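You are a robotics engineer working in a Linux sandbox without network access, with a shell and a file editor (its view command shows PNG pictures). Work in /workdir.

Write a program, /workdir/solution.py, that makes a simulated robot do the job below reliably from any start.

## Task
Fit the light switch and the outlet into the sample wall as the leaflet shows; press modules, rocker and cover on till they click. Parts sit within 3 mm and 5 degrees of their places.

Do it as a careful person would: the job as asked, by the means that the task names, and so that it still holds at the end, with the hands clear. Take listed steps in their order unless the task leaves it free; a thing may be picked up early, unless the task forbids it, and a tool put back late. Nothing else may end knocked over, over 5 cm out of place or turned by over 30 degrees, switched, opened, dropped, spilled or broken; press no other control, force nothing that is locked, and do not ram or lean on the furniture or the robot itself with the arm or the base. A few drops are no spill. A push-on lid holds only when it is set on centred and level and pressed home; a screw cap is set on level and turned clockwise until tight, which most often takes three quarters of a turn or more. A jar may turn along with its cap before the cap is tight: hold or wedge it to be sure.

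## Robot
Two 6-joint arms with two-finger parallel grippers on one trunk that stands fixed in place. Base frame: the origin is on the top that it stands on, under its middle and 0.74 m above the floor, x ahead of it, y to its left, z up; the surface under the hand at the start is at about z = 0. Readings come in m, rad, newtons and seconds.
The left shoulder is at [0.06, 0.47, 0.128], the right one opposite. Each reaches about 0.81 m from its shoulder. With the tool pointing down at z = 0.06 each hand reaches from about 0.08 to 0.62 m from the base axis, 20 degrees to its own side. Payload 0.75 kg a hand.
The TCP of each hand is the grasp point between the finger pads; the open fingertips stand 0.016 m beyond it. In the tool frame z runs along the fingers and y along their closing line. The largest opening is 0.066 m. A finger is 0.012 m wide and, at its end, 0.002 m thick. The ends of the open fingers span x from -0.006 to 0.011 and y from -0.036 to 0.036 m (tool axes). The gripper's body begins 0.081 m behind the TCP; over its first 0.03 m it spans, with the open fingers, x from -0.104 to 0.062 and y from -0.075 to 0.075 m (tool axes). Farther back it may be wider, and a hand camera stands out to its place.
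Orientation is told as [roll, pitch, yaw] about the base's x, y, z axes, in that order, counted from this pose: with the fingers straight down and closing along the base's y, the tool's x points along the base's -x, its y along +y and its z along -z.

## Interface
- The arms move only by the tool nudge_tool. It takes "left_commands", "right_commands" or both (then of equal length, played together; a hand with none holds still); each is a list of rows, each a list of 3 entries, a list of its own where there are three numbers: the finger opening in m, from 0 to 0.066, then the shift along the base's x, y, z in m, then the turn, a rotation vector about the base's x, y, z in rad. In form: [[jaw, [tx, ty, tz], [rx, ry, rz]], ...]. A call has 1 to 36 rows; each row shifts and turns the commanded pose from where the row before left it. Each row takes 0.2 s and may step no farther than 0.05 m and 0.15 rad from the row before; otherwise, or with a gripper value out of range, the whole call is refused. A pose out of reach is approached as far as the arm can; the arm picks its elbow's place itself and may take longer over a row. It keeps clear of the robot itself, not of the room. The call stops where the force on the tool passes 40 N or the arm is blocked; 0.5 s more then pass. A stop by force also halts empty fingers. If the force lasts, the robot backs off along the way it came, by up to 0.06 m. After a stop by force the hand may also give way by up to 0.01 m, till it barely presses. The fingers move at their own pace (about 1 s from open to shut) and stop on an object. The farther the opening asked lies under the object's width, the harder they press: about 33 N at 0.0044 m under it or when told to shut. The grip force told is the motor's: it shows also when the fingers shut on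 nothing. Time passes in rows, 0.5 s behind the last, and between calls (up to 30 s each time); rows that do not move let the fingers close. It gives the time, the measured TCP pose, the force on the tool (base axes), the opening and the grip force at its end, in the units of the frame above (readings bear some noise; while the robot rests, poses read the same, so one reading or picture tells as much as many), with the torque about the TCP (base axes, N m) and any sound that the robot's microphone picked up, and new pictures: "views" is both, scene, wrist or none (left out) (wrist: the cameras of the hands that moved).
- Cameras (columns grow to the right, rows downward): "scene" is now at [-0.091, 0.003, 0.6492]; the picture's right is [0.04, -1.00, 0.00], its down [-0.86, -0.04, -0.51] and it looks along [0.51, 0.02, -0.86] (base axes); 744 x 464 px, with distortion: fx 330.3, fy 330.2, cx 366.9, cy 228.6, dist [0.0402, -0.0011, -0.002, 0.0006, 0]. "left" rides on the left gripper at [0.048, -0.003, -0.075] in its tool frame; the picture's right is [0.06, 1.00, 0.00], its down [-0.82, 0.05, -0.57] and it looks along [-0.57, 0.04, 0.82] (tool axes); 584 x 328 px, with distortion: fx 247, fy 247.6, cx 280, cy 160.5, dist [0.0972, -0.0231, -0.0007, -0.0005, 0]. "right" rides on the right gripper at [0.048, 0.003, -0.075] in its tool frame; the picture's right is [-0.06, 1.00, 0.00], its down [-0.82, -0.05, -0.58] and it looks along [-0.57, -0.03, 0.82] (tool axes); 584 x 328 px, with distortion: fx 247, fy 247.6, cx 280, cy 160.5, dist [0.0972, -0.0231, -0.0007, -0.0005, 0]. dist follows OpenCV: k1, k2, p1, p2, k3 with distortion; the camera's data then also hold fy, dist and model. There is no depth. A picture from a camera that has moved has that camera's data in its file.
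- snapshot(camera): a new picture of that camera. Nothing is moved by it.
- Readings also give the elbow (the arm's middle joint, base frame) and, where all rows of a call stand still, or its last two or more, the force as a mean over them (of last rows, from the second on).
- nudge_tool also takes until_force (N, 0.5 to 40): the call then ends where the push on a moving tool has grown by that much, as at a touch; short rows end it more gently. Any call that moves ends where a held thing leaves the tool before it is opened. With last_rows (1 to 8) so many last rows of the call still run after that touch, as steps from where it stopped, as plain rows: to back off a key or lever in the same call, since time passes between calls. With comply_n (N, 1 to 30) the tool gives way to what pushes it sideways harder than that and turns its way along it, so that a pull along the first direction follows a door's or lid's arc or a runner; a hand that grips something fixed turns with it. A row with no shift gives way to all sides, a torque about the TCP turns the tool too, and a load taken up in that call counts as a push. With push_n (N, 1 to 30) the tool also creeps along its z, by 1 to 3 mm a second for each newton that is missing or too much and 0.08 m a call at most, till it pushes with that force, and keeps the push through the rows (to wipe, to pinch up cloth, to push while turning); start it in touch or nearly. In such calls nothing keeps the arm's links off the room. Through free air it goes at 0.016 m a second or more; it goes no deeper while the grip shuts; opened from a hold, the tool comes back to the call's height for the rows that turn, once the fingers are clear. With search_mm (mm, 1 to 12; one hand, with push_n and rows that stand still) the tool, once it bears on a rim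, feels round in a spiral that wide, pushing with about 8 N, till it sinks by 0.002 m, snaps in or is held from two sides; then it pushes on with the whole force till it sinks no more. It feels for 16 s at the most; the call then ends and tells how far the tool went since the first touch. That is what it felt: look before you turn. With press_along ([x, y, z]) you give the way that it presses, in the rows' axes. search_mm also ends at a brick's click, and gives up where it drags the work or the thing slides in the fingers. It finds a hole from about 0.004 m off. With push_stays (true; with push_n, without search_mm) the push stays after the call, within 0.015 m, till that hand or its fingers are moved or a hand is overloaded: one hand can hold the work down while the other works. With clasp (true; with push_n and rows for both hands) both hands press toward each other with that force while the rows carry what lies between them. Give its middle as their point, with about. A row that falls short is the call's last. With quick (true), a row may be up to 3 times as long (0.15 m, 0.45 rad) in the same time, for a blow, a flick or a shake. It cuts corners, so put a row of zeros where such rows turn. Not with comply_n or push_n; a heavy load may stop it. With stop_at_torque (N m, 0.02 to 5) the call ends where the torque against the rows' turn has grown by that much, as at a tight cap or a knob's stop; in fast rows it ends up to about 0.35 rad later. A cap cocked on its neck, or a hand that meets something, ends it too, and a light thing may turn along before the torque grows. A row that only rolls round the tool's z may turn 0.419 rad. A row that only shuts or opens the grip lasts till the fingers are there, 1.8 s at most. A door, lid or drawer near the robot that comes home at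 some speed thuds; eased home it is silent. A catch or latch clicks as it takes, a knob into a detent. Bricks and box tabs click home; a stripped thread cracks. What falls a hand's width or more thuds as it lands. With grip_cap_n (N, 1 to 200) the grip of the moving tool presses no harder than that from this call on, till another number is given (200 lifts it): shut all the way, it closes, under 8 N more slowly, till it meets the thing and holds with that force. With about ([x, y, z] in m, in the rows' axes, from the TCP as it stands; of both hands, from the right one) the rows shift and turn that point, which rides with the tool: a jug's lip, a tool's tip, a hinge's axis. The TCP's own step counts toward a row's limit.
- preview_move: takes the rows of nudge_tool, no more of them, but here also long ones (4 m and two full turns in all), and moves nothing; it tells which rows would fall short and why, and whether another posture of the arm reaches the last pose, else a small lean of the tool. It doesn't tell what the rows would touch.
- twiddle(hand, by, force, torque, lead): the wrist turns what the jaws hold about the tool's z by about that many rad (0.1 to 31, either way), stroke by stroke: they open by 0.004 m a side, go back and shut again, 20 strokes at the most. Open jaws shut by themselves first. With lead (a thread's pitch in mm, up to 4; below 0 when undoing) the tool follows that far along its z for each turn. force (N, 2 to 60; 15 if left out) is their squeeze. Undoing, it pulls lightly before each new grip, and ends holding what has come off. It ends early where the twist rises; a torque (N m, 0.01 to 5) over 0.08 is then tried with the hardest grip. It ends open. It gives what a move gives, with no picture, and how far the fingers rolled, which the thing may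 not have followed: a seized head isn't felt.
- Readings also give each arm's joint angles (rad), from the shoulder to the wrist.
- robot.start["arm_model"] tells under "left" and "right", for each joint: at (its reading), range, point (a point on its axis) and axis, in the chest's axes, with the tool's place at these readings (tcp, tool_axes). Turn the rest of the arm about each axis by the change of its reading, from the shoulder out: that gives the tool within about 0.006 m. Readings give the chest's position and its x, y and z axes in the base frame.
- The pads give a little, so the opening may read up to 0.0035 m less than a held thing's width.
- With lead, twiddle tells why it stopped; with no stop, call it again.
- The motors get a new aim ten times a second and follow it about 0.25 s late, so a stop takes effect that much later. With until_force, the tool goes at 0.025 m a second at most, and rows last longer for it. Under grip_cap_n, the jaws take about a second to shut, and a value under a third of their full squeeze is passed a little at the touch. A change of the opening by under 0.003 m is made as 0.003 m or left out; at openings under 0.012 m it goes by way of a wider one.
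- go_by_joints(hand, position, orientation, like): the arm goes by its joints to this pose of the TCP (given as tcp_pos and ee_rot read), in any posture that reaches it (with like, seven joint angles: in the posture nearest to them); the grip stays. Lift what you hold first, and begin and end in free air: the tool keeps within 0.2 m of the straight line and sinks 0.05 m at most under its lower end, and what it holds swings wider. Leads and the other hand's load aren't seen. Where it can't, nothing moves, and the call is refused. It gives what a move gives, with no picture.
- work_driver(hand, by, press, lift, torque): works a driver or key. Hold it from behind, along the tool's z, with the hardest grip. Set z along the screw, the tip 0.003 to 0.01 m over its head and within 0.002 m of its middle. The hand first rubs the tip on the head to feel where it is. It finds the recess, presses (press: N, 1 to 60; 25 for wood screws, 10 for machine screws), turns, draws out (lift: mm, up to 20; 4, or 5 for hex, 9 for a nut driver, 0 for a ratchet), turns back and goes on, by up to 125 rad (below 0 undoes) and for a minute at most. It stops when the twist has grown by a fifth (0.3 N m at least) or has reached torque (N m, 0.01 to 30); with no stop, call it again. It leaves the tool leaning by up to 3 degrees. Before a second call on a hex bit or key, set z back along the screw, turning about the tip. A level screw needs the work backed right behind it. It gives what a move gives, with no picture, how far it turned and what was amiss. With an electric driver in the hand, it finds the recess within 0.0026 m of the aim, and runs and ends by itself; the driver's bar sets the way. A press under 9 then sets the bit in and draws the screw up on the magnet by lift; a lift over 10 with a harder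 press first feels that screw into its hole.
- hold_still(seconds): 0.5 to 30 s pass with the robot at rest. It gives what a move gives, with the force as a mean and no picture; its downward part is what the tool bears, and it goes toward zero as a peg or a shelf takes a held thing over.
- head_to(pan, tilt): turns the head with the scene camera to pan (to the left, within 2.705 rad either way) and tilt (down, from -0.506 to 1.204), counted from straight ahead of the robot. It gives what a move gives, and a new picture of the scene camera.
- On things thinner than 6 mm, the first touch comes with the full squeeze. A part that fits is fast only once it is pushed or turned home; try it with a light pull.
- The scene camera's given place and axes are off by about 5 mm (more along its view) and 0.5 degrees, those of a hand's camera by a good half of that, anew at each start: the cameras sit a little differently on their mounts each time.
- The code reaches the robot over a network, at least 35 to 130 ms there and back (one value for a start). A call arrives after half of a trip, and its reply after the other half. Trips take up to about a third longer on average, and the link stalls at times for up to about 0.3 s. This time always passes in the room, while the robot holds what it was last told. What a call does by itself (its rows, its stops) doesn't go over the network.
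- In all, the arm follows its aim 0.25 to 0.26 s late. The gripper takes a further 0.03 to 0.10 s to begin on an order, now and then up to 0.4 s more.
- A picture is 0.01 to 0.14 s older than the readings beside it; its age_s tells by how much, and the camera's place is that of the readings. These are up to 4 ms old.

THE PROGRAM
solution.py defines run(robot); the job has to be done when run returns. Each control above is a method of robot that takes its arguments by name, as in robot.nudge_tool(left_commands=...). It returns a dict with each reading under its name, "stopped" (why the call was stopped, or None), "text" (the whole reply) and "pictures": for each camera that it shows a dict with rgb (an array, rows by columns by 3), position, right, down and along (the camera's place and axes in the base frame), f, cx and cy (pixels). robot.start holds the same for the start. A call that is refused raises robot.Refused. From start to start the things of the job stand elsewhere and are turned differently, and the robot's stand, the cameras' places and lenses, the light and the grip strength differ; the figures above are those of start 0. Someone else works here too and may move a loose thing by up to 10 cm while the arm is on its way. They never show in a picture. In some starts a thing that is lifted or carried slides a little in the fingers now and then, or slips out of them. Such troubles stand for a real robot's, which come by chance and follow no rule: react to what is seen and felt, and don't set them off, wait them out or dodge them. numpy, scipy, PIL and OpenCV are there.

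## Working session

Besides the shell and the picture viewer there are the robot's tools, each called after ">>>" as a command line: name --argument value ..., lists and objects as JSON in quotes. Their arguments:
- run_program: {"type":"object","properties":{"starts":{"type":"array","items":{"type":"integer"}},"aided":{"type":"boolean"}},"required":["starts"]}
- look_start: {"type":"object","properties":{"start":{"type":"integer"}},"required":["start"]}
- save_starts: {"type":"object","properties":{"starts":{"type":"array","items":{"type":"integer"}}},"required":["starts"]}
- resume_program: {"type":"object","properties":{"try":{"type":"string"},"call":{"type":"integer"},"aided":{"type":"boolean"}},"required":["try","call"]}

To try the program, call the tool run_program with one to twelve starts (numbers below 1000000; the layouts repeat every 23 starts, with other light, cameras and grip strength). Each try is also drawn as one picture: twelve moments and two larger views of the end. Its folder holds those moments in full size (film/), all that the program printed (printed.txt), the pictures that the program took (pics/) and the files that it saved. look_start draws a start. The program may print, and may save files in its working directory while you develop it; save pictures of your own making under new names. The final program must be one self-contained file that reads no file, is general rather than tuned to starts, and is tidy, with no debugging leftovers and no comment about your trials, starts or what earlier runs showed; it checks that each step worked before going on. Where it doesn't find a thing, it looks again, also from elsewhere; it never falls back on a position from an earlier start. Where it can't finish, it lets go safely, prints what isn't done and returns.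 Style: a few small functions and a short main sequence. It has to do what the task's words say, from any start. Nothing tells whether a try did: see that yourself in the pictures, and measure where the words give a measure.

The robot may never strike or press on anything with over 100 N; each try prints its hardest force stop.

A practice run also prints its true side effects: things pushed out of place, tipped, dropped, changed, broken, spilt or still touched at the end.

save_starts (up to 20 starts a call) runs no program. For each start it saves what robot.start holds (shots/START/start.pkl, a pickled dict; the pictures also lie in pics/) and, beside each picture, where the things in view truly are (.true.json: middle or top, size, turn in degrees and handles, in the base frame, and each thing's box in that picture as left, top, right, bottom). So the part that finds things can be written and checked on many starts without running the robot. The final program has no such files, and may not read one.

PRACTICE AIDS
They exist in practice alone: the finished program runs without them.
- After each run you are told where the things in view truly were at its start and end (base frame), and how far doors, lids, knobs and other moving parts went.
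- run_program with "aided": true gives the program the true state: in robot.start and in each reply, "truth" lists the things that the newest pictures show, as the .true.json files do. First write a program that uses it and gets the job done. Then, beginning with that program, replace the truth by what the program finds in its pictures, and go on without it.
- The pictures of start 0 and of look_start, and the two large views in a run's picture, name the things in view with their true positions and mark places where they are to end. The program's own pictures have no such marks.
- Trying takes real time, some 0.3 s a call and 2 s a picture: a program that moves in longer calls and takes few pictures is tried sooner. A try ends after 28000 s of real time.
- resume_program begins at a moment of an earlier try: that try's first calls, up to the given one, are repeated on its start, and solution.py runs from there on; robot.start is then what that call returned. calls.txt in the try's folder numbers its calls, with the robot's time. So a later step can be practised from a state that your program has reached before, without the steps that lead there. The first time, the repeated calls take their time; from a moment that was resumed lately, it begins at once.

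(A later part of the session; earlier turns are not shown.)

```bash
cd /workdir && cat src/c_hand.py src/d_bench.py
```

```text
# ---------------------------------------------------------------- moving
# A hand's pose is that of the point between its fingertips, with z up the fingers,
# y along their closing line and the camera on the side of -x.

TIP = pose((-0.0045, 0, -0.0153))
OPEN = 0.066
HAND_LENGTH = 0.2153                                    # from the fingertips to the wrist
LONGEST = 0.596                                         # from the shoulder to the wrist, with the elbow still bent
REACH = 0.588                                           # the same, at which an arm still works well
JOINTS = [0, 1, 3, 4, 5, 6]                             # the joints that move
SHOULDER, WRIST = 1, [3, 4, 5]                          # of these, the ones that move finely
FINE = [SHOULDER, *WRIST]
FRICTION = np.array([4.5, 7, 7.5, 1, 1, 3]) * 1e-3      # rad by which a joint trails its command
STIFFNESS = np.array([43, 265, 227, 78, 37, 10])        # N m per rad


class Arm:
    """Geometry of one arm."""

    def __init__(self, start, side):
        model, chest = start["arm_model"][side], start["chest position"]
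        self.rest = np.array(model["at"])[JOINTS]
        self.pivots = np.array(model["point"])[JOINTS] + chest
        self.axes = np.array(model["axis"])[JOINTS]
        self.axes /= norm(self.axes, axis=1, keepdims=True)
        axes = Rotation.from_matrix(np.transpose(model["tool_axes"]) * (-1, 1, -1))
        self.rest_pose = pose(np.add(model["tcp"], chest), turn=axes.as_rotvec()) @ TIP
        self.shoulder = self.pivots[1]

    def chain(self, angles):
        """The hand's pose at these joint angles, and how it changes with each."""
        T, pivots, axes = np.eye(4), [], []
        for pivot, axis, change in zip(self.pivots, self.axes, angles - self.rest):
            pivots.append(apply(T, pivot))
            axes.append(T[:3, :3] @ axis)
            T = T @ pose(pivot, turn=axis * change) @ pose(-pivot)
        T = T @ self.rest_pose
        return T, np.c_[np.cross(axes, T[:3, 3] - pivots), axes].T

    def solve(self, goal, angles):
        for _ in range(6):
            T, slopes = self.chain(angles)
            error = difference(T, goal)
            if norm(error) < 1e-5:
                break
            step = np.linalg.solve(slopes.T @ slopes + 1e-5 * np.eye(6), slopes.T @ error)
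            angles = angles + step * min(1, 0.4 / norm(step))
            angles[2] = max(angles[2], 0.3)
        return angles

    def span(self, T):
        """From the shoulder to the wrist, with the hand at T."""
        return (T @ up(HAND_LENGTH))[:3, 3] - self.shoulder

    def within_reach(self, T):
        """The pose T, drawn toward the shoulder if the arm would have to straighten for it."""
        span = self.span(T)
        share = min(np.sqrt(LONGEST ** 2 - span[2] ** 2) / norm(span[:2]), 1)
        return pose((share - 1) * span * (1, 1, 0)) @ T

    def bearing(self, position):
        return np.arctan2(position[1] - self.shoulder[1], position[0] - self.shoulder[0])

    def twist(self, T):
        return wrap(yaw_of(T) - self.bearing(T[:3, 3]))

    def strain(self, T):
        """How awkward the low pose T is: too far, too near the arm's foot, twisted, tilted, or in line with the arm."""
        away, twist = (T[:3, 3] - self.shoulder) * (1, 1, 0), abs(self.twist(T))
        too_far = max(norm(self.span(up(0.025) @ T)) - REACH, 0)
        too_near = max(0.148 + 0.052 * min(twist, 1) - norm(away), 0)
        in_line = max(-T[:3, 2] @ away / norm(away) - 0.35, 0)
        return 1000 * (too_far + too_near) + 40 * in_line + 0.2 * twist + (tilt_of(T) / (30 * DEG)) ** 2

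    def path(self, start, goal, step):
        """Poses along a straight line, turning the way that keeps the wrist off its end stop."""
        ends = [np.r_[T[:3, 3], self.twist(T), turn_of(pose(yaw=-yaw_of(T)) @ T)] for T in (start, goal)]
        change = ends[1] - ends[0]
        turn = change[3] + self.bearing(goal[:3, 3]) - self.bearing(start[:3, 3])
        count = int(max(norm(change[:3]) / step, np.hypot(turn, norm(change[4:])) / 0.1)) + 1
        return [pose(p[:3], p[3] + self.bearing(p)) @ pose(turn=p[4:])
                for p in np.linspace(*ends, count + 1)[1:]]


class Hand(Arm):
    def __init__(self, robot, side):
        super().__init__(robot.start, side)
        self.robot, self.side = robot, side
        self.error = np.zeros(6)        # true pose against the read one
        self.wall_error = None          # the same when it was last over the wall
        self.lead = np.zeros(6)         # command against the joints
        self.opening, self.view, self.mount = OPEN, None, None
        self.part, self.held = None, None       # what it holds, and where
        self.clicks = 0                         # catches heard to take, less those heard to let go
        self.read(robot.start)

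    def read(self, reply):
        self.reply = reply
        turn = Rotation.from_euler("xyz", reply[f"{self.side}_ee_rot"]).as_rotvec()
        self.reading = pose(reply[f"{self.side}_tcp_pos"], turn=turn) @ TIP
        self.angles = self.solve(self.reading, np.array(reply[f"{self.side}_joint angles"])[JOINTS])
        self.width = reply[f"{self.side}_grip_width"]
        self.load = reply.get(f"{self.side}_mean force", reply[f"{self.side}_force"])[2]
        self.clicks += str(reply.get("heard")).count("snap") - str(reply.get("heard")).count("pop")
        if reply.get("heard") or reply.get("stopped"): note("  !!", self.side, reply.get("heard"), reply.get("stopped"), reply["clock"]) #D
        if self.side in reply["pictures"] and self.mount is not None:
            self.view = View(reply["pictures"][self.side], self.pose @ self.mount)
            self.mask_fingers()

    @property
    def pose(self):
        return displaced(self.reading, self.error)

    @property
    def cargo(self):
        """Pose of the held part, or of the empty hand."""
        return self.pose @ self.held if self.part else self.pose

    def correct(self, seen, known):
        """Learn where the hand truly is from a thing that is seen off its known pose."""
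        self.error = difference(self.reading, known @ inv(seen) @ self.pose)
        self.view.pose = self.pose @ self.mount

    def calibrate(self):
        """Find the camera's true place on the hand from the fingertips in its newest picture."""
        view, edges = View(self.reply["pictures"][self.side]), finger_edges(self.width)
        guess = search_edges(view, edges, self.reading, span=8, rise=10)[0]
        fit = fit_edges(view, edges, guess, (3, 3, 3, 0.3, 0.3, 0.3))
        note('calibrate', self.side, fit.share) #D
        if fit.share > 0.8:
            self.mount = inv(fit.pose) @ view.pose

    def mask_fingers(self):
        y = self.width / MM / 2
        tip = [(-5, y, 0), (5, y, 0), (-5, y + 1.6, 0), (-17, y + 26, 60), (26, y + 5, 60), (26, y + 26, 60)]
        root = [(-14, y + 14, 45), (-14, y + 70, 45), (60, y + 70, 75), (60, y + 6, 75), (21, y + 4, 45)]
        for corners in (tip, root):
            for side in (1, -1):
                self.view.ignore(self.pose, np.array(corners) * (1, side, 1) * MM)

    def rows(self, commands):
        """Rows that go through these joint commands, split where a step is too long."""
        poses, rows = [self.chain(angles)[0] @ inv(TIP) for angles in commands], []
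        for step in map(difference, poses, poses[1:]):
            count = int(max(norm(step[:3]) / 0.048, norm(step[3:]) / 0.145)) + 1
            rows += [[self.opening, (step[:3] / count).tolist(), (step[3:] / count).tolist()]] * count
        return rows

    def send(self, commands, look=False, pause=0, slack=FRICTION):
        """Take the command through these joint angles; a lead beyond `slack` counts as sag."""
        rows = self.rows([self.angles + self.lead, *commands])
        rows += [[self.opening, [0.0] * 3, [0.0] * 3]] * max(pause, look)
        aim = commands[-1] if commands else self.angles + self.lead
        for first in range(0, len(rows), 36):
            views = "wrist" if look and first + 36 >= len(rows) else "none"
            try:
                self.read(self.robot.nudge_tool(**{f"{self.side}_commands": rows[first:first + 36]}, views=views))
            except self.robot.Refused as refusal:
                raise Trouble(f"a move was refused: {refusal}")
            if self.reply["stopped"]:
                self.lead = np.zeros(6)
                raise Stopped(self.reply["stopped"])
        self.lead = np.clip(aim - self.angles, -slack, slack)

    def plan(self, goals, step=0.03):
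        """Joint commands that lead through the goals, each joint ahead by as much as it trails."""
        commands, angles, lead, here = [], self.angles, self.lead, self.reading
        for goal in goals:
            goal = displaced(goal, -self.error)
            for point in self.path(here, goal, step):
                change = self.solve(self.within_reach(point), angles) - angles
                ahead = np.where(abs(change) > 0.003, np.sign(change) * FRICTION, np.clip(lead, -FRICTION, FRICTION))
                if not commands and norm(ahead - lead) > 0.005:
                    commands.append(angles + 0.8 * ahead + 0.2 * lead)
                angles, lead = angles + change, ahead
                commands.append(angles + lead)
            here = goal
        return commands

    def reaches(self, goal):
        """Whether the robot would let the hand come down to this pose."""
        goal = displaced(goal, -self.error)
        way = [self.reading, *self.path(self.reading, up(0.1) @ goal, 0.1)[2::3], up(0.1) @ goal, goal @ up(-0.005)]
        way = [T @ inv(TIP) for T in way]
        rows = [[OPEN, step[:3].tolist(), step[3:].tolist()] for step in map(difference, way, way[1:])]
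        return "every row is in reach" in self.robot.preview_move(**{f"{self.side}_commands": rows})["text"]

    def move(self, *goals, look=False, step=0.03):
        self.send(self.plan(goals, step), look)

    def look(self):
        self.send([], look=True)

    def grip(self, opening):
        self.opening = float(min(opening, OPEN))
        self.send([], pause=2)

    def miss(self, goal):
        """Shift and turn that the held part, or the empty hand, still needs to be at the goal."""
        return difference(self.cargo, goal)

    def carry(self, *goals, **options):
        self.move(*[goal @ inv(self.held) if self.part else goal for goal in goals], **options)

    def fine(self, shift, turn):
        """Changes of the shoulder and the wrist that shift the cargo and turn it about the upright."""
        slopes, change = self.chain(self.angles)[1], np.zeros(6)
        slopes[:3] += np.cross(slopes[3:].T, self.cargo[:3, 3] - self.pose[:3, 3]).T
        change[FINE] = np.linalg.solve(slopes[[0, 1, 2, 5]][:, FINE], [*shift, turn])
        return change

    def trim(self, goal, sink=0.0):
        """Take out a small error with the wrist and sink with the shoulder; the other joints move in jerks."""
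        miss = self.miss(goal)
        change = self.fine((*0.7 * miss[:2], -sink), miss[5])
        lead = self.lead + change
        lead[WRIST] = np.clip(lead[WRIST], -0.02, 0.02)
        if sink:
            way = np.sign(change[SHOULDER])
            lead[SHOULDER] = way * max(FRICTION[SHOULDER], way * self.lead[SHOULDER]) + change[SHOULDER]
        self.send([self.angles + lead], slack=np.inf)

    def bend(self, force):
        """Change of the joints' commands that makes the fingertips push with this force where they are."""
        return np.dot(force, self.chain(self.angles)[1][:3]) / STIFFNESS

    def wiggle(self, push, sink):
        """Push harder sideways by this force, and sway the wrist to all sides while the shoulder sinks."""
        phase = np.arange(12) * np.pi / 6
        sways = np.c_[np.sin(3 * phase), np.sin(2 * phase), np.sin(4 * phase)] * (2.8 * MM, 2.8 * MM, 0.7 * DEG)
        sways = [*sways, np.zeros(3)]
        self.send([self.angles + self.lead + self.bend(push) + self.fine((*sway[:2], -down), sway[2])
                   for sway, down in zip(sways, np.linspace(0, sink, len(sways)))], slack=np.inf)

    def settle(self, goal, sideways=0.7 * MM, upright=2.5 * MM):
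        """Bring the held part, or the empty hand, to the goal by the readings."""
        for attempt in range(9):
            miss = self.miss(goal)
            if attempt < 6 and (abs(miss[2]) > upright or norm(miss[:2]) > 3 * MM or norm(miss[3:5]) > 1.1 * DEG):
                self.carry(goal, step=0.008)
            elif norm(miss[:2]) > sideways or abs(miss[5]) > 0.35 * DEG:
                self.trim(goal)
            else:
                break
        note("    settle", attempt, self.miss(goal) * U) #D

    def press(self, force):
        """Bear down with this force, or until something clicks."""
        clicks = self.clicks
        for _ in range(3):
            if self.clicks > clicks or self.load > force - 2:
                break
            bend = self.bend((0, 0, self.load - force))
            self.send([self.angles + self.lead + bend * share for share in np.arange(1, 6) / 5], pause=3, slack=np.inf)
            note("    press", force, round(self.load, 1), self.reply[self.side + "_force"], self.cargo[:3, 3] * 1e3, turn_of(pose(yaw=-yaw_of(self.cargo)) @ self.cargo) / DEG, self.clicks) #D

    def ease(self):
        self.send([self.angles + self.lead * share for share in (0.6, 0.3, 0)])

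# ---------------------------------------------------------------- the table

TRAVEL = 0.12           # height of the empty fingertips on their way
CARRY = 0.085           # height of a part's foot on its way
FLIP_LEAN, FLIP_TILT = 35, -78      # degrees: the hand's lean on a part that is upside down, and when it lets go
TRIES = 12              # fresh beginnings of a step before it is given up
PANS = (0.0, 0.6, -0.6)
LOOKOUTS = ((0.32, 0.08), (0.17, 0.15), (0.3, 0.3))     # of the left hand; the right one's are opposite


def gap(points, T, half):
    """Level distance of points from a box's footprint; below 0 inside it."""
    return (abs(apply(inv(T), points)[..., :2]) - np.array(half) * MM).max(-1)


def footprint(T, back, front, side):
    """Points that fill a level rectangle, given in mm about the pose T."""
    x, y = np.meshgrid(np.linspace(-back, front, 9), np.linspace(-side, side, 17))
    return apply(T, np.c_[x.ravel(), y.ravel(), 0 * x.ravel()] * MM)


BODY = np.vstack([footprint(up(z), 62, front, 75) for z, front in ((0.096, 104), (0.126, 104), (0.25, 62))])


def clearance(T, opening, thing, place):
    """Gap between the fingers, with the hand at T, and a thing; height over it counts threefold."""
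    points = apply(T, np.vstack([footprint(up(z * MM), 5 + 0.2 * z, 5 + 0.35 * z, opening / MM / 2 + 2 + 0.45 * z)
                                 for z in range(0, 66, 3)]))
    return np.maximum(gap(points, place, thing.half), 3 * (points[:, 2] - place[2, 3] - thing.top * MM)).min()


def lookouts(hand):
    return [pose((x, y * np.sign(hand.shoulder[1]), 0.2)) for x, y in LOOKOUTS]


def on_table(T):
    return T[2, 3] < 0.02 and tilt_of(T) < 10 * DEG


def has_tumbled(face, T):
    return face in BACKS or tilt_of(T) > 30 * DEG


class Bench:
    """The robot's hands, and what is known of the things on the table."""

    def __init__(self, robot):
        self.robot = robot
        self.hands = [Hand(robot, side) for side in ("left", "right")]
        self.worker = None      # the hand that was last at work on the wall
        self.wall = None        # pose of the wall's top
        self.loose = {}         # where the loose parts were last seen; one that is upside down goes by its back
        self.misses = {face: [] for face in PARTS + BACKS}      # where they were looked for in vain
        self.handled = set()
        self.released = up(0)   # where the fingers last parted from a thing
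        self.fitted = []        # parts in their seats
        self.silent = []        # of these, the ones that would not click
        self.scene = None       # the last survey's picture
        self.clutter = None     # where the table is neither bare nor taken by a known thing

    @property
    def clicks_due(self):
        expected = sum(bool(part.press_at) and part not in self.silent for part in self.fitted)
        return expected > sum(hand.clicks for hand in self.hands)

    def is_missing(self, part):
        return part not in self.fitted and not any(face in self.loose for face in part.faces)

    def forget(self, part):
        self.misses[part].append(self.loose.pop(part))

    def seat(self, part):
        return self.wall @ pose(np.array(part.seat) * MM)

    def obstacles(self, part):
        """All known things but this part, with their poses."""
        things = [(WALL, self.wall), *self.loose.items(), *[(other, self.seat(other)) for other in self.fitted]]
        return [(thing, T) for thing, T in things if thing is not part]

    def park(self, hand):
        rest = pose((0.3, 0.85 * hand.shoulder[1], 0.24))
        if norm(hand.miss(rest)[:3]) > 0.04:
            hand.move(levelled(hand.pose, max(hand.pose[2, 3], TRAVEL)), rest)

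    def other(self, hand):
        return self.hands[1 - self.hands.index(hand)]

    def make_way(self, hand):
        self.park(self.other(hand))

    def survey(self, pan=0.0):
        """Look at the whole table with the arms out of the way."""
        for hand in self.hands:
            self.park(hand)
        self.scene = view = View(self.robot.head_to(pan=pan, tilt=1.1)["pictures"]["scene"])
        if self.wall is None:
            score, guess = spot(view, WALL, WALL_HEIGHT)
            if score < 0.3:
                return
            self.wall = levelled(track(view, WALL, guess, (8, 8, 1, 0.3, 0.3, 3)).pose, WALL_HEIGHT)
        before, self.loose = self.loose, {}
        self.spot_parts(view, before)
        if self.clutter is None:
            wood = colour_maps(view, view.pixels(up(0), TABLE))["wood"]
            self.clutter = (wood < 0.5) & (gap(TABLE, self.wall, WALL.half) > 0.05)
            for part, T in self.loose.items():
                self.clutter &= gap(TABLE, T, part.half) > 0.035
            self.clutter[[0, -1]] = self.clutter[:, [0, -1]] = True

    def stranger(self, part):
        """Where the last survey shows something new on the table that may be this part, if anywhere."""
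        for thing, T in self.obstacles(part):
            self.scene.ignore(T, thing.corners)
        at = self.scene.pixels(up(0), TABLE)
        new = (colour_maps(self.scene, at)["wood"] < 0.5) & (self.scene.lookup(self.scene.blind, at) == 0)
        new &= cv2.blur(self.clutter * 1.0, (7, 7)) < 0.01
        score = cv2.blur(new * 1.0, (15, 15)) * np.exp(-(norm(TABLE - self.released[:3, 3], axis=-1) / 0.35) ** 2)
        place = TABLE.reshape(-1, 3)[score.argmax()]
        note("  stranger", round(score.max(), 2), place * 1e3) #D
        return pose(place + 0.03 * (self.scene.pose[:3, 3] - place)) if score.max() > 0.25 else None

    def spot_parts(self, view, before=()):
        """Note the missing parts that this picture shows flat on the table, rather where they were before."""
        free = (gap(TABLE, self.wall, WALL.half) > -0.025) & (norm(TABLE, axis=-1) > 0.075)
        for hand in self.hands:
            free &= norm((TABLE - hand.shoulder)[..., :2], axis=-1) > 0.11
        for part in filter(self.is_missing, PARTS):
            likely = 1.0 * (free & (sum(gap(TABLE, T, (20, 20)) < 0 for T in self.misses[part]) < 2))
            if part in before:
                likely *= 1 + 0.5 * (gap(TABLE, before[part], (20, 20)) < 0)
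            if part in self.handled:
                likely *= cv2.blur(self.clutter * 1.0, (15, 15)) < 0.4
            for _ in range(6):
                score, T = spot(view, part, likely=likely, wall=self.wall)
                if score < 0.4:
                    break
                share = track(view, part, T, (6, 6, 1, 0.5, 0.5, 6), cover=(WALL, self.wall)).share
                note("spot", part.name, round(float(score), 2), round(float(share), 2), T[:2, 3] * 1e3) #D
                if score + share > 1.3:
                    self.loose[part] = T
                    break
                likely *= gap(TABLE, T, (70, 70)) > 0

    def clutter_at(self, points):
        cells = np.clip((points - TABLE[0, 0])[:, :2] / CELL, 0, np.array(TABLE.shape[1::-1]) - 1).astype(int)
        return self.clutter[cells[:, 1], cells[:, 0]].mean()

    def headroom(self, T):
        """Least height of the gripper's body, with the hand at T, over the table and the things on it."""
        points = apply(T, BODY)
        tops = [(gap(points, place, thing.half) < 0.015) * (place[2, 3] + thing.top * MM)
                for thing, place in self.obstacles(None)]
        return (points[:, 2] - np.max(tops, 0)).min()

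    def outward(self, T):
        """Level direction that leads from T straight away from the wall, or from an arm's foot if one is near."""
        for hand in self.hands:
            away = (T[:3, 3] - hand.shoulder) * (1, 1, 0)
            if norm(away) < 0.21:
                return away / norm(away)
        local = (inv(self.wall) @ T)[:2, 3]
        axis = np.argmax(abs(local) - np.array(WALL.half) * MM)
        return self.wall[:3, axis] * np.sign(local[axis])

    def way_out(self, part, T):
        """Shift that draws a part from under the wall's overhang, if it lies there."""
        outline = footprint(T, part.half[0], part.half[0], part.half[1])
        distance = 0.0
        while on_table(T) and gap(outline + distance * self.outward(T), self.wall, WALL.half).min() < 0.008:
            distance += 0.004
        return distance * self.outward(T)

    def is_tucked(self, T):
        """Whether a part that lies at T is too far under the wall's overhang to be gripped."""
        return on_table(T) and gap(T[:3, 3], self.wall, WALL.half) < 0.015

    def touch(self, hand, part, T):
        """Pose of the closed fingertips on top of a part, as central and as upright as the wall lets them be."""
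        outward = self.outward(T)
        offset = np.clip(0.016 - gap(T[:3, 3], self.wall, WALL.half), 0.009, part.drag_at * MM)
        place, yaw = T[:3, 3] + offset * outward + (0, 0, part.top * MM), hand.bearing(T[:3, 3])
        options = [pose(place, turn=np.cross((0, 0, lean * DEG), outward)) @ pose(yaw=yaw) for lean in (0, 12, 22, 33)]
        return next((touch for touch in options if clearance(touch, 0.002, WALL, self.wall) > 0.002), options[-1])

    def grasp(self, hand, part, T, may_drag=True):
        """The hand's best pose on a part that lies at T, its opening, and how far the part has to be dragged first."""
        drags = (0, 0.02, 0.03, 0.04, 0.06) if may_drag and on_table(T) else (0,)
        leans = (0, 20, 35, 50, 60) if has_tumbled(part, T) else (0,) if on_table(T) else (0, 10, -10, 20, -20)
        best_lean = FLIP_LEAN if part in BACKS else 0
        options = []
        for quarter, drag, lean in product(range(4), drags, leans):
            width = part.grip_widths[quarter % 2] * MM
            depth = part.grip_z + 6.5 * abs(np.sin(lean * DEG))
            grasp = pose((0, 0, depth * MM), quarter * QUARTER) @ pose(turn=(0, lean * DEG, 0))
            opening = min(width + 0.014, OPEN)
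            there = pose(drag * self.outward(T)) @ T @ grasp
            if width and abs(hand.twist(there)) < 160 * DEG and (drag or not self.is_tucked(T)):
                cost = (200 * sum(max(0.011 - clearance(there, opening, *other), 0) for other in self.obstacles(part))
                        + 1000 * max(0.015 - self.headroom(there), 0) + hand.strain(there) + 0.25 * (quarter % 2)
                        + 10 * self.clutter_at(footprint(levelled(there, 0), 85, 115, 85))
                        + 150 * tilt_of(there) * self.clutter_at(apply(there, BODY))
                        + 1.8 * (drag > 0) + 20 * drag + 8 * (lean != best_lean) + 0.03 * abs(lean))
                options.append((cost, there, grasp, opening, drag))
        options.sort(key=lambda option: option[0])
        if options[0][0] > 6: note("  grasp cost", round(options[0][0], 1)) #D
        if options[0][0] > 35:
            self.forget(part)
            raise Trouble(f"there is no room to take hold of the {part.name}")
        return next((option for option in options if option[0] < 20 and hand.reaches(option[1])), options[0])[2:]

    def stretch(self, hand, part, T):
        """How far the arm must stretch to carry a part over the place T."""
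        return norm(hand.span(up(CARRY - T[2, 3]) @ T @ up(part.grip_z * MM)))

    def nearest_hand(self, part, *places):
        return min(self.hands, key=lambda hand: max(self.stretch(hand, part, T) for T in places))

    def crowding(self, part, T, margin):
        """How badly a part at T, with a margin in mm round it, would crowd the other things."""
        area = footprint(T, part.half[0] + margin, part.half[0] + margin, part.half[1] + margin)
        room = min(gap(area, place, thing.half).min() for thing, place in self.obstacles(part))
        return 100 * max(0.02 - room, 0) + 10 * self.clutter_at(area)

    def relay_place(self, part):
        """A bare place on the table that both hands reach."""
        def cost(T):
            stretch = max(self.stretch(hand, part, T) for hand in self.hands)
            return (self.crowding(part, T, 15) + 200 * max(stretch - REACH + 0.01, 0) + stretch
                    + 5 * self.clutter_at(footprint(T, 110, 110, 110)))

        return min((pose((x, y, 0), yaw_of(self.wall)) for x in np.arange(0.12, 0.36, 0.01)
                    for y in np.arange(-0.12, 0.121, 0.01)), key=cost)

    def tipping_place(self, hand, tilted):
        """A bare place on the table beside which there is room for the hand, tilted so and across its arm."""
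        def cost(T):
            return (self.crowding(hand.part, T, 45) + 200 * max(0.01 - self.headroom(T @ tilted), 0)
                    + 10 * self.clutter_at(apply(T @ tilted, BODY)) + 10 * self.clutter_at(footprint(T, 140, 140, 140))
                    + 0.1 * abs(hand.bearing(T[:3, 3])))

        return min((pose(hand.shoulder * (1, 1, 0), bearing * DEG) @ pose((distance, 0, 0), twist)
                    for bearing in range(-100, 101, 5) for distance in (0.27, 0.3, 0.34, 0.38, 0.42)
                    for twist in (QUARTER, -QUARTER)), key=cost)
```

```bash
cd /workdir && sed -n 1,330p src/e_steps.py
```

```text
# ---------------------------------------------------------------- looking

def key_share(fit, part):
    return fit.share_of(slice(-sum(map(len, part.key)), None), 8)


def merit(fit, part):
    return fit.share + key_share(fit, part)


def see_wall(bench, hand, span=6, cover=None):
    """Learn from the newest picture where the hand truly is over the wall."""
    cover = (hand.part, hand.cargo) if hand.part else cover
    near, wide = (2, 2, 2, 0.7, 0.7, 1), (8, 8, 6, 2.5, 2.5, 4)
    wall = wall_with([part for part in bench.fitted if not cover or part is not cover[0]])
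    fit = track(hand.view, wall, bench.wall, wide if span > 6 else near, span, cover=cover)
    if fit.share < 0.7:
        again = track(hand.view, wall, fit.pose, wide, 16, rise=8, cover=cover)
        if again.share > fit.share + 0.15: note("  WIDER", round(fit.share, 2)) #D
        fit = again if again.share > fit.share + 0.15 else fit
    note("  wall", round(fit.share, 2), fit.seen.sum(), difference(bench.wall, fit.pose) * U, fit.spread * U) #D
    if fit.share < 0.5 and fit.share_of(slice(len(WALL.rim[0])), 130) < 0.7:
        raise Trouble("the wall is not seen from the hand")
    hand.correct(fit.pose, bench.wall)
    hand.wall_error = hand.error


def see_loose(bench, hand, part, span, turns=(0,)):
    """Where the part lies in the hand's newest picture, turned by one of the turns."""
    guess = bench.loose[part]
    low = on_table(guess)
    options = (dict(doubt=(6, 6, 5, 1.5, 1.5, 5)) if low else
               dict(doubt=(6, 6, 6, 7, 7, 6), rise=span // 3, turn=span // 2, on_wood=False))
    cover = (WALL, bench.wall) if low or gap(guess[:3, 3], bench.wall, WALL.half) > 0 else None
    fits = [track(hand.view, part, guess @ pose(yaw=turn), span=span, cover=cover, **options) for turn in turns]
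    fit = max(fits, key=lambda f: merit(f, part))
    note("  see", part.name, [(round(float(f.share), 2), round(float(key_share(f, part)), 2)) for f in fits], difference(guess, fit.pose) * U) #D
    tucked = bench.is_tucked(fit.pose)
    clear = part in BACKS or all(key_share(fit, part) - key_share(f, part) > 0.3 for f in fits if f is not fit)
    if fit.share < (0.65 if low and not tucked or part in BACKS else 0.55) or not (clear or tucked):
        bench.forget(part)
        raise Trouble(f"the {part.name} is not where it was seen")
    bench.loose[part] = fit.pose
    if on_table(fit.pose) and tilt_of(fit.pose) < 7 * DEG:
        bench.loose[part] = levelled(fit.pose, 0)
        hand.correct(fit.pose, bench.loose[part])
    return bench.loose[part]


def see_held(hand, on_wood=False):
    """Where the part sits in the fingers in the newest picture; it may have slid."""
    fits = []
    for lean in (0, 8, -8):
        guess = hand.pose @ pose(turn=(0, lean * DEG, 0)) @ hand.held
        fits.append(track(hand.view, hand.part, guess, (1.5, 1.5, 2, 2, 2, 1.5), 4, 8, 2, on_wood=on_wood))
        if fits[-1].share > 0.7:
            break
    fit = max(fits, key=lambda f: f.share)
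    note("  held", round(fit.share, 2), difference(hand.held, inv(hand.pose) @ fit.pose) * U, (inv(hand.pose) @ fit.pose)[:3, 3] * 1e3) #D
    if fit.share < 0.5:
        raise Trouble(f"the {hand.part.name} is not seen in the fingers")
    hand.held = inv(hand.pose) @ fit.pose


def overlook(bench, hand, distance=0.1):
    """Look at the whole wall with the empty hand, from this far before its middle."""
    side = np.sign(hand.shoulder[1])
    bench.make_way(hand)
    hand.opening = OPEN
    if hand.wall_error is not None:
        hand.error = hand.wall_error
    hand.move(levelled(hand.pose, max(hand.pose[2, 3], TRAVEL)),
              bench.wall @ pose((-distance * side, 0, 0.075), np.pi * (side < 0)), look=True)
    see_wall(bench, hand, span=26)


def wall_tour(bench):
    """Take pictures of the wall from both ends; yield the hand that took each."""
    for hand, distance in product(sorted(bench.hands, key=lambda hand: norm(hand.span(bench.released))), (0.1, 0.17)):
        overlook(bench, hand, distance)
        yield hand


def round_tour(bench, place):
    """Take slanting pictures of a place on the table from all free sides; yield the hand that took each."""
    hand = min(bench.hands, key=lambda hand: norm(hand.span(place)))
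    hand.error, hand.opening = hand.wall_error, OPEN
    inward = np.arctan2(*-bench.outward(place)[1::-1])
    for turn in (0, 45, 90, 135, 180, -45, -90, -135):
        T = pose((*place[:2, 3], TRAVEL), inward + turn * DEG) @ pose((-0.125, 0, 0))
        clutter = [bench.clutter_at(apply(step, BODY)) for step in [hand.pose, *hand.path(hand.pose, T, 0.03)]]
        note("  tour", turn, round(hand.twist(T) / DEG), round(hand.strain(T)), np.array([clutter[0], max(clutter), clutter[-1]])) #D
        if abs(hand.twist(T)) < 165 * DEG and hand.strain(T) < 40 and max(clutter) <= max(clutter[0], 0.1):
            hand.move(T, look=True)
            yield hand


def sightings(bench, view, face, middle, spread):
    """Good fits of a face that lies anyhow within a region, in plain view and not where another part is."""
    for guess, turn in product(hunt(view, face, middle, spread), face.turns):
        fit = track(view, face, guess @ pose(yaw=turn), (5, 5, 6, 7, 7, 6), on_wood=False)
        centre = (fit.pose @ up(face.top * MM / 2))[:3, 3]
        if (min(fit.share, key_share(fit, face)) > (0.72 if face in BACKS else 0.58)
                and tilt_of(fit.pose) < (45 if face in BACKS else 100) * DEG
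                and all(abs(apply(inv(middle), centre)) < np.add(spread, 0.008))
                and view.lookup(view.blind, view.pixels(fit.pose, face.edges()[:, :3])).mean() < 0.4
                and all(gap(centre, T, other.half) > -0.008 for other, T in bench.loose.items() if other is not FRAME)):
            yield fit


def search(bench, part, tour, middle, spread):
    """Look through a region until the part is plainly seen; give the finds as (merit, face, pose, hand)."""
    finds = []
    for hand in tour:
        for face in part.faces:
            for fit in sightings(bench, hand.view, face, middle, spread):
                misses = sum(norm(difference(T, fit.pose)[:3]) < 0.03 for T in bench.misses[face])
                finds.append((merit(fit, face) - 0.2 * misses, face, fit.pose, hand))
        note("  hunt", [(round(float(m), 2), f.name, T[:3, 3] * 1e3, round(tilt_of(T) / DEG)) for m, f, T, _ in sorted(finds, key=lambda f: -f[0])[:1]]) #D
        if any(find[0] > 1.75 for find in finds):
            break
    return finds


def recover(bench, part):
    """Look for a part that has left the fingers: on the wall, in its seat, or wherever something new is on the table."""
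    finds = search(bench, part, wall_tour(bench), bench.wall @ up(0.013), (0.13, 0.085, 0.024))
    if all(find[0] < 1.5 for find in finds):
        bench.survey()
        if part in bench.loose and not bench.misses[part]:
            return
        bench.loose.pop(part, None)
        place = bench.stranger(part)
        spread = 0.1 if place is None else 0.025 + part.half[0] * MM / 2
        place = levelled(bench.released if place is None else place, 0.018)
        finds += search(bench, part, round_tour(bench, place), place, (spread, spread, 0.024))
    if finds:
        _, face, T, hand = max(finds, key=lambda find: find[0])
        off = inv(bench.seat(part)) @ T
        if face is part and norm(off[:3, 3]) < 6 * MM and abs(wrap(yaw_of(off), np.pi)) < 5 * DEG:
            bench.fitted.append(part)
            bench.worker = hand
        else:
            bench.loose[face] = T


def side_lookouts(bench, hand):
    """Poses from which a hand looks along the wall's long sides."""
    side = np.sign(hand.shoulder[1])
    return [bench.wall @ pose((-0.09 * side, y, 0.11), np.pi * (side < 0)) for y in (0.1, -0.1)]


def seek(bench, part):
    """Look for a missing part, at last with the head turned several ways and then from above."""
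    if bench.is_missing(part) and not bench.handled.isdisjoint(part.faces):
        recover(bench, part)
    for pan in PANS:
        if bench.is_missing(part):
            bench.survey(pan)
    for hand in bench.hands:
        for lookout in [*side_lookouts(bench, hand), *lookouts(hand)]:
            if bench.is_missing(part):
                bench.make_way(hand)
                hand.error = hand.wall_error
                hand.move(lookout, look=True)
                bench.spot_parts(hand.view)
    if bench.is_missing(part):
        bench.misses[part].clear()
        bench.handled.add(part)
        raise Trouble(f"the {part.name} is not in sight")


def prepare(bench):
    """Find the wall, and let each hand learn where its camera sits and the way to the wall."""
    for hand in bench.hands:
        for lookout in [None, *lookouts(hand)[::-1]]:
            if hand.mount is None:
                if lookout is not None:
                    hand.move(lookout, look=True)
                hand.calibrate()
        if hand.mount is None:
            raise Trouble(f"the {hand.side} camera does not show the fingertips")
    bench.wall = None
    for pan in PANS:
        if bench.wall is None:
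            bench.survey(pan)
    if bench.wall is None:
        raise Trouble("the wall is not in sight")
    for hand in bench.hands:
        overlook(bench, hand)


# ---------------------------------------------------------------- picking

def inspect(bench, hand, part):
    """Take a close look at a loose part, from another height after each miss."""
    T = bench.loose[part]
    grasp, _, drag = bench.grasp(hand, part, T)
    distance = (0.07, 0.09, 0.06)[len(bench.misses[part]) % 3]
    above = pose(drag / 3 * bench.outward(T)) @ T @ grasp @ pose((-0.01, 0, (part.top - part.grip_z) * MM + distance))
    hand.opening = OPEN
    if not on_table(T):
        hand.error = hand.wall_error
    hand.move(levelled(hand.pose, max(hand.pose[2, 3], TRAVEL)), levelled(above, max(above[2, 3], TRAVEL)), above,
              look=True)
    return see_loose(bench, hand, part, 26, part.turns)


def drag_clear(bench, hand, part):
    """Put the closed fingertips on a part that has no room for the hand round it, and drag it into the open."""
    T = bench.loose[part]
    drag, outward, touch = bench.grasp(hand, part, T)[2], bench.outward(T), bench.touch(hand, part, T)
    hand.opening = 0.002
    above = touch @ up(0.05)
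    hand.move(up(hand.pose[2, 3] - above[2, 3]) @ above, above, touch @ up(0.012), step=0.015)
    hand.settle(touch @ up(0.008), 1.5 * MM, 4 * MM)
    note("  touch", round(tilt_of(touch) / DEG), round(gap(T[:3, 3], bench.wall, WALL.half) * 1e3), hand.miss(touch) * U) #D
    lower(hand, touch, -6, firmness=3)
    pressed = up(-0.003) @ hand.pose
    hand.move(pressed, pose((drag + 0.005) * outward) @ pressed, step=0.005)
    note("  dragged", drag, hand.miss(touch) * U, hand.reply[hand.side + "_force"]) #D
    bench.loose[part] = pose(-0.6 * hand.miss(touch)[:3] * (1, 1, 0)) @ T
    let_go(bench, hand, 0)


def close_at(hand, goal):
    """Shut the fingers at the goal; where they have sunk too deep by then, take hold anew."""
    opening = hand.opening
    for lift in (0, 1, 2):
        if lift:
            hand.grip(opening)
        hand.settle(goal @ up(lift * MM), 1.5 * MM, 1.2 * MM)
        hand.grip(0)
        if hand.miss(goal)[2] < 1.3 * MM:
            break
        note("  REGRIP", hand.miss(goal) * U) #D


def pick(bench, hand, part):
    bench.make_way(hand)
    T = inspect(bench, hand, part)
    for _ in range(3):
        if bench.grasp(hand, part, T)[2]:
            drag_clear(bench, hand, part)
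            T = inspect(bench, hand, part)
    if bench.is_tucked(T):
        raise Trouble(f"the {part.name} does not come out from under the wall")
    grasp, hand.opening, _ = bench.grasp(hand, part, T, may_drag=False)
    over = up((part.top - part.grip_z + 9) * MM / np.cos(tilt_of(grasp)))
    hand.move(T @ grasp @ up(0.045) @ over, T @ grasp @ over, look=True)
    T = see_loose(bench, hand, part, 10)
    hand.settle(T @ grasp @ over, 1 * MM, 4 * MM)
    hand.move(T @ grasp @ up(0.002), step=0.005, look=True)
    T = see_loose(bench, hand, part, 4)
    close_at(hand, T @ grasp)
    bench.handled.add(part)
    del bench.loose[part]
    width = part.grip_widths[round(yaw_of(grasp) / QUARTER) % 2] * MM
    note("  width", hand.width, width, hand.miss(T @ grasp) * U) #D
    if abs(hand.width + 0.001 - width) > 0.003:
        raise Trouble(f"the fingers missed the {part.name}")
    hand.part, hand.held = part, pose((inv(hand.pose) @ T)[:3, 3] * (1, 0, 1), turn=-turn_of(grasp))
    way_out = bench.way_out(part, T)
    note("  way out", way_out * 1e3) #D
    drawn = [pose(way_out + (0, 0, 0.002)) @ hand.pose] if way_out.any() else []
    hand.move(*drawn, pose(way_out + (0, 0, 0.02)) @ hand.pose, step=0.01, look=True)
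    see_held(hand, on_wood=on_table(T))


def let_go(bench, hand, room=11):
    """Take the load off, open the fingers by `room` mm and draw them straight up."""
    hand.ease()
    bench.released, hand.part = hand.cargo, None
    hand.grip(hand.width + room * MM)
    hand.move(up(0.038) @ hand.pose, step=0.008)


def nearest_turn(hand, T):
    """Of a place and the same turned by half, the one that is easier for the wrist."""
    return min((T, T @ pose(yaw=np.pi)), key=lambda S: abs(hand.twist(S @ inv(hand.held))))


def put_down(bench, hand):
    """Set the held part on the table where both hands reach it."""
    part = hand.part
    place = nearest_turn(hand, bench.relay_place(part))
    hand.carry(levelled(hand.cargo, CARRY), up(CARRY) @ place, up(0.022) @ place)
    lower(hand, place, -15, firmness=5, step=4 * MM)
    let_go(bench, hand)
    bench.loose[part] = place
    bench.handled.discard(part)


def tip_out(bench, hand):
    """Turn the held part as far toward right side up as the hand can, and let it go just over a bare place."""
    lean = round(tilt_of(hand.held) / DEG)
    tilt = FLIP_TILT if hand.part in BACKS and lean > FLIP_LEAN - 8 else min(lean, FLIP_LEAN)
    tilted = pose(turn=(0, tilt * DEG, 0))
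    lowest = apply(tilted, np.vstack([BODY, apply(hand.held, hand.part.corners)]))[:, 2].min()
    tilted = up(0.012 - lowest) @ tilted
    goal = bench.tipping_place(hand, tilted) @ tilted
    note("  tip", lean, tilt, goal[:3, 3] * 1e3, round(hand.twist(goal) / DEG), bench.headroom(goal)) #D
    hand.move(up(0.14 - hand.pose[2, 3]) @ hand.pose, levelled(goal, 0.14), up(0.08) @ goal)
    hand.move(goal, step=0.01)
    let_go(bench, hand)
    hand.move(up(0.14 - hand.pose[2, 3]) @ hand.pose, levelled(hand.pose, 0.14))


def set_right(bench, part):
    """Find a part and, as long as it lies on its side or upside down, pick it up and turn it."""
    for _ in range(5):
        seek(bench, part)
        tumbled = [face for face in part.faces if face in bench.loose and has_tumbled(face, bench.loose[face])]
        if not tumbled:
            return
        hand = bench.nearest_hand(tumbled[0], bench.loose[tumbled[0]])
        pick(bench, hand, tumbled[0])
        tip_out(bench, hand)
    raise Trouble(f"the {part.name} does not stay right side up")


def fetch(bench, part):
    """Get the part into a hand that reaches its seat, by way of the other hand if need be."""
    places = bench.loose[part], bench.seat(part)
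    hand = bench.nearest_hand(part, *places)
    note("fetch", part.name, hand.side, np.array([bench.stretch(hand, part, T) for T in places]), hand.reply["clock"]) #D
    if max(bench.stretch(hand, part, T) for T in places) > REACH:
        giver, hand = (bench.nearest_hand(part, T) for T in places)
        if giver is not hand or not on_table(places[0]):
```

```bash
cd /workdir && sed -n 330,560p src/e_steps.py; cat dev/hook.py; cat dev/sum.sh
```

```text
        if giver is not hand or not on_table(places[0]):
            pick(bench, giver, part)
            put_down(bench, giver)
    pick(bench, hand, part)
    return hand


# ---------------------------------------------------------------- fitting

def height(hand, seat):
    return -hand.miss(seat)[2] / MM


def line_up(bench, hand, goal):
    """Bring the held part to the goal over the wall, going by the pictures."""
    for _ in range(4):
        hand.settle(goal, 1.2 * MM)
        hand.look()
        see_held(hand)
        see_wall(bench, hand)
        note("    off", hand.miss(goal) * U) #D
        if norm(hand.miss(goal)[:2]) < 2 * MM and abs(height(hand, goal)) < 3.5:
            break
    hand.settle(goal, 0.6 * MM, 4 * MM)


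def lower(hand, goal, floor, firmness=8, step=2 * MM):
    """Sink in small steps, keeping to the goal's axis, until `floor` mm over it or until held up."""
    stalls = 0
    while height(hand, goal) > floor and hand.load < firmness + 12 and stalls < (2 if hand.load > firmness else 7):
        before = height(hand, goal)
        hand.trim(goal, sink=step)
        stalls = stalls + 1 if before - height(hand, goal) < 0.5 else 0
        note("    lower", hand.miss(goal) * U, hand.reply[hand.side + "_force"], round(hand.lead[1] * 1e3)) #D


def leaning(hand, seat):
    """Pose in which the held part is lowered to its seat, and the way that it is then pushed.

    It starts short of the seat and is pushed away from the shoulder, where a loaded arm drifts anyway.
    """
    part = hand.part
    way = np.sign((seat[:3, 3] - hand.shoulder) @ seat[:3, :3]) * (1, 1, 0)
    slope = way[:2] * part.lean * DEG
    return seat @ pose(-1.4 * MM * way * bool(part.push), turn=(slope[1], -slope[0], 0)), seat[:3, :3] @ way / norm(way)


def on_frame(hand):
    """Whether a fingertip has come down on the fitted frame, so that the hand can go no deeper."""
    tips = apply(hand.pose, np.array([(x, y, 0) for x in (-0.004, 0.004) for y in (-0.029, 0.029)]))
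    return tips[:, 2].min() < WALL_HEIGHT + (FRAME.seat[2] + FRAME.top + 0.5) * MM


def work_in(hand, seat):
    """Dip the part's low corner into the opening, then push and wiggle until the rest follows."""
    part, (leant, way) = hand.part, leaning(hand, seat)
    inside = part.entry - part.depth
    lower(hand, leant, part.entry + 1.3 if part.push else inside, firmness=3)
    if height(hand, seat) > inside:
        hand.trim(seat)
    for turn in range(8):
        if height(hand, seat) <= inside or hand.load > 10 or norm(hand.miss(seat)[:2]) > 4 * MM:
            break
        hand.wiggle(way * part.push * (turn < 4), sink=1.5 * MM)
        note("    wiggle", (inv(seat) @ hand.cargo)[:3, 3] * 1e3, turn_of(inv(seat) @ hand.cargo) / DEG, way @ seat[:3, :3], hand.reply[hand.side + "_force"], round(hand.lead[1] * 1e3)) #D
    return height(hand, seat) < part.entry - part.depth / 2 or (part in (ROCKER, COVER) and on_frame(hand))


def vantage(bench, hand, seat):
    """A place over the wall from which the held part does not hide the wall's far end."""
    ahead = (seat @ inv(hand.held))[:3, 0]
    return levelled(pose(-2 * max((seat - bench.wall)[:3, 3] @ ahead, 0) * ahead) @ seat, CARRY)


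def insert(bench, hand):
    """Set the held part into its opening; where it catches on the rim, lift it and try again."""
    part = hand.part
    seat = nearest_turn(hand, bench.seat(part))
    start = up(part.hover * MM) @ leaning(hand, seat)[0]
    hand.carry(levelled(hand.cargo, max(hand.cargo[2, 3], CARRY)))
    hand.error = hand.wall_error
    hand.carry(vantage(bench, hand, seat), look=True)
    see_held(hand)
    see_wall(bench, hand, span=12)
    if norm(hand.miss(seat)[:2]) > 0.025:
        hand.carry(levelled(seat, CARRY), look=True)
        see_held(hand)
    for _ in range(5):
        hand.carry(start, step=0.006)
        line_up(bench, hand, start)
        if work_in(hand, seat):
            return seat
        note("CAUGHT", part.name, hand.miss(seat) * U) #D
        hand.ease()
        hand.move(up(0.008) @ hand.pose, step=0.004)
    raise Trouble(f"the {part.name} does not go into its opening")


def press_home(bench, hand, seat):
    """Go down until held up, then press ever harder while a click is due."""
    lower(hand, seat, -3)
    with suppress(Stopped):
        for force in range(10, 26 if hand.part else 36, 5):
            if bench.clicks_due:
                hand.press(force)


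def place(bench, part):
    """Bring the part to its seat; a module is pressed home while it is still held."""
    hand = bench.worker = fetch(bench, part)
    seat = insert(bench, hand)
    if part in (SWITCH, OUTLET):
        hand.carry(up(0.004) @ seat, step=0.005)
    bench.fitted.append(part)
    if part in (SWITCH, OUTLET):
        press_home(bench, hand, seat)
    let_go(bench, hand, part.room)


def look_at_seat(bench, part, distance):
    """Bring an empty hand over a fitted part, see where it truly is, and give that hand."""
    seat, hand = bench.seat(part), bench.worker
    if bench.stretch(hand, part, seat) > REACH and hand is not bench.nearest_hand(part, seat):
        hand = bench.worker = bench.other(hand)
        overlook(bench, hand)
    above = pose((*seat[:2, 3], WALL_HEIGHT + distance), yaw_of(hand.pose))
    hand.opening = OPEN
    hand.move(levelled(hand.pose, above[2, 3]), above, look=True)
    see_wall(bench, hand, span=8, cover=(part, seat))
    return hand


def check_seat(bench, part):
    """Make sure that the part lies in its seat; if not, it counts as loose again."""
    seat = bench.seat(part)
    for distance in (0.05, 0.07):
        view = look_at_seat(bench, part, distance).view
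        fit = track(view, replace(part, foot=()), seat, (3, 3, 4, 3, 3, 3), span=6, rise=8, on_wood=False)
        off, highest = difference(seat, fit.pose), apply(inv(seat) @ fit.pose, part.corners * (1, 1, 0))[:, 2].max()
        note("  check", part.name, round(fit.share, 2), off * U, round(highest * 1e3, 1), fit.spread * U) #D
        if (fit.share > 0.55 and norm(off[:2]) < 2.5 * MM and highest < (part.entry - 1) * MM
                and tilt_of(fit.pose) < 6 * DEG and abs(off[5]) < 2.8 * DEG):
            return
    bench.fitted.remove(part)
    if fit.share > 0.55:
        bench.loose[part] = fit.pose
    raise Trouble(f"the {part.name} is not in its seat")


def press_on(bench, part):
    """Press on a fitted part with the fingertips."""
    hand = look_at_seat(bench, part, 0.04)
    top = pose(bench.seat(part)[:3, 3], yaw_of(hand.pose)) @ up(part.press_at[1] * MM)
    hand.opening = part.press_at[0] * MM
    hand.settle(up((part.top - part.press_at[1] + 9) * MM) @ top, 1 * MM, 2.5 * MM)
    press_home(bench, hand, top)
    hand.ease()
    hand.move(levelled(hand.pose, WALL_HEIGHT + 0.045), step=0.01)


def fit_part(bench, part):
    """Fit a part and press it till it clicks, and with it any that has come loose again."""
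    set_right(bench, part)
    if part not in bench.fitted:
        place(bench, part)
    if part is FRAME or bench.clicks_due:
        check_seat(bench, part)
    uppermost = {other.seat[0]: other for other in bench.fitted if other.press_at}.values()
    for other in 2 * sorted(uppermost, key=lambda other: other is not part):
        if bench.clicks_due:
            press_on(bench, other)
    if bench.clicks_due:
        bench.silent.append(part)
    note("FITTED", part.name, bench.clicks_due, [hand.clicks for hand in bench.hands]) #D


# ---------------------------------------------------------------- the job

def free_hands(bench):
    """Put down what is still held, and raise the open hands."""
    for hand in bench.hands:
        if hand.part:
            hand.grip(0)
        if hand.part and hand.part not in bench.fitted and hand.width > 0.008:
            (tip_out if hand.part in BACKS or tilt_of(hand.held) > 25 * DEG else put_down)(bench, hand)
        elif hand.part or hand.pose[2, 3] < CARRY:
            if hand.part: note("DROPPED", hand.part.name, hand.cargo[:3, 3] * 1e3) #D
            let_go(bench, hand, hand.part.room if hand.part else 4)
            hand.move(levelled(hand.pose, max(hand.pose[2, 3], TRAVEL)))


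def persist(bench, step, *arguments):
    """Do a step, beginning afresh with free hands after each trouble; tell whether it worked."""
    for _ in range(TRIES):
        try:
            free_hands(bench)
            step(bench, *arguments)
            return True
        except Trouble as trouble:
            print(f"Trouble: {trouble}")
    return False


def withdraw(bench):
    for hand in bench.hands:
        bench.park(hand)


def run(robot):
    bench = Bench(robot)
    done = []
    if persist(bench, prepare):
        done = list(takewhile(lambda part: persist(bench, fit_part, part), PARTS))
    persist(bench, withdraw)
    undone = [part.name for part in PARTS if part not in done or part in bench.silent]
    print("Not fitted or not clicked home: " + ", ".join(undone) if undone else "All parts are fitted and home.")

# ---- development logging
import pickle as _pk, time as _t
np.set_printoptions(linewidth=200,suppress=True,precision=2)
U=np.repeat([1/MM,1/DEG],3)
_LOG=[]; _VIEWS={}; _track=track; _vinit=View.__init__; _N=[0]; _NOTES=[]; _print=print
def note(*a): _NOTES.append(f'[{_N[0]}] '+' '.join(str(x) for x in a))
def print(*a): note(*a); _print(*a)
def _init(self,picture,camera=None):
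    _vinit(self,picture,camera); self.picture=picture; _N[0]+=1; self.n=_N[0]
View.__init__=_init
def track(view,thing,guess,doubt=(4,4,4,2,2,3),span=0,rise=0,turn=6,cover=None,on_wood=True):
    f=_track(view,thing,guess,doubt,span,rise,turn,cover,on_wood)
    _VIEWS[view.n]=view.picture
    _LOG.append(dict(n=view.n,cam=view.pose.copy(),blind=np.packbits(view.blind),thing=thing.name,edges=thing.edges(on_wood),blocks=thing.blocks,guess=guess,pose=f.pose,seen=f.seen,found=f.found,spread=f.spread,doubt=doubt,span=span,on_wood=on_wood,cover=cover and (cover[0].name,cover[1])))
    return f
_run=run
def run(robot):
    _NOTES.clear(); _LOG.clear(); _VIEWS.clear(); _N[0]=0; t=_t.time(); c=_t.process_time()
    try: _run(robot)
    finally:
        note('real',round(_t.time()-t),'cpu',round(_t.process_time()-c))
        _pk.dump((_LOG,_VIEWS),open('log.pkl','wb')); open('notes.txt','w').write('\n'.join(_NOTES)+'\n')
#!/bin/bash
# sum.sh RUN -> short account of each try
for d in /workdir/runs/$1_*; do echo "== $(basename $d) $(grep -c '^' $d/calls.txt) calls $(tail -1 $d/calls.txt | cut -d' ' -f2)s $(tail -1 $d/notes.txt | cut -d' ' -f2-)"; grep -h "Trouble\|REGRIP\|CAUGHT\|DROPPED\|force on the\|blocked\|pop\|thud\|Not fitted\|Error" $d/notes.txt $( [ -s $d/notes.txt ] || echo $d/printed.txt) | grep -v "^\[[0-9]*\]   !!.*left the\|Trouble: stopped.*left the" | cut -c1-${W:-130}; done
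```

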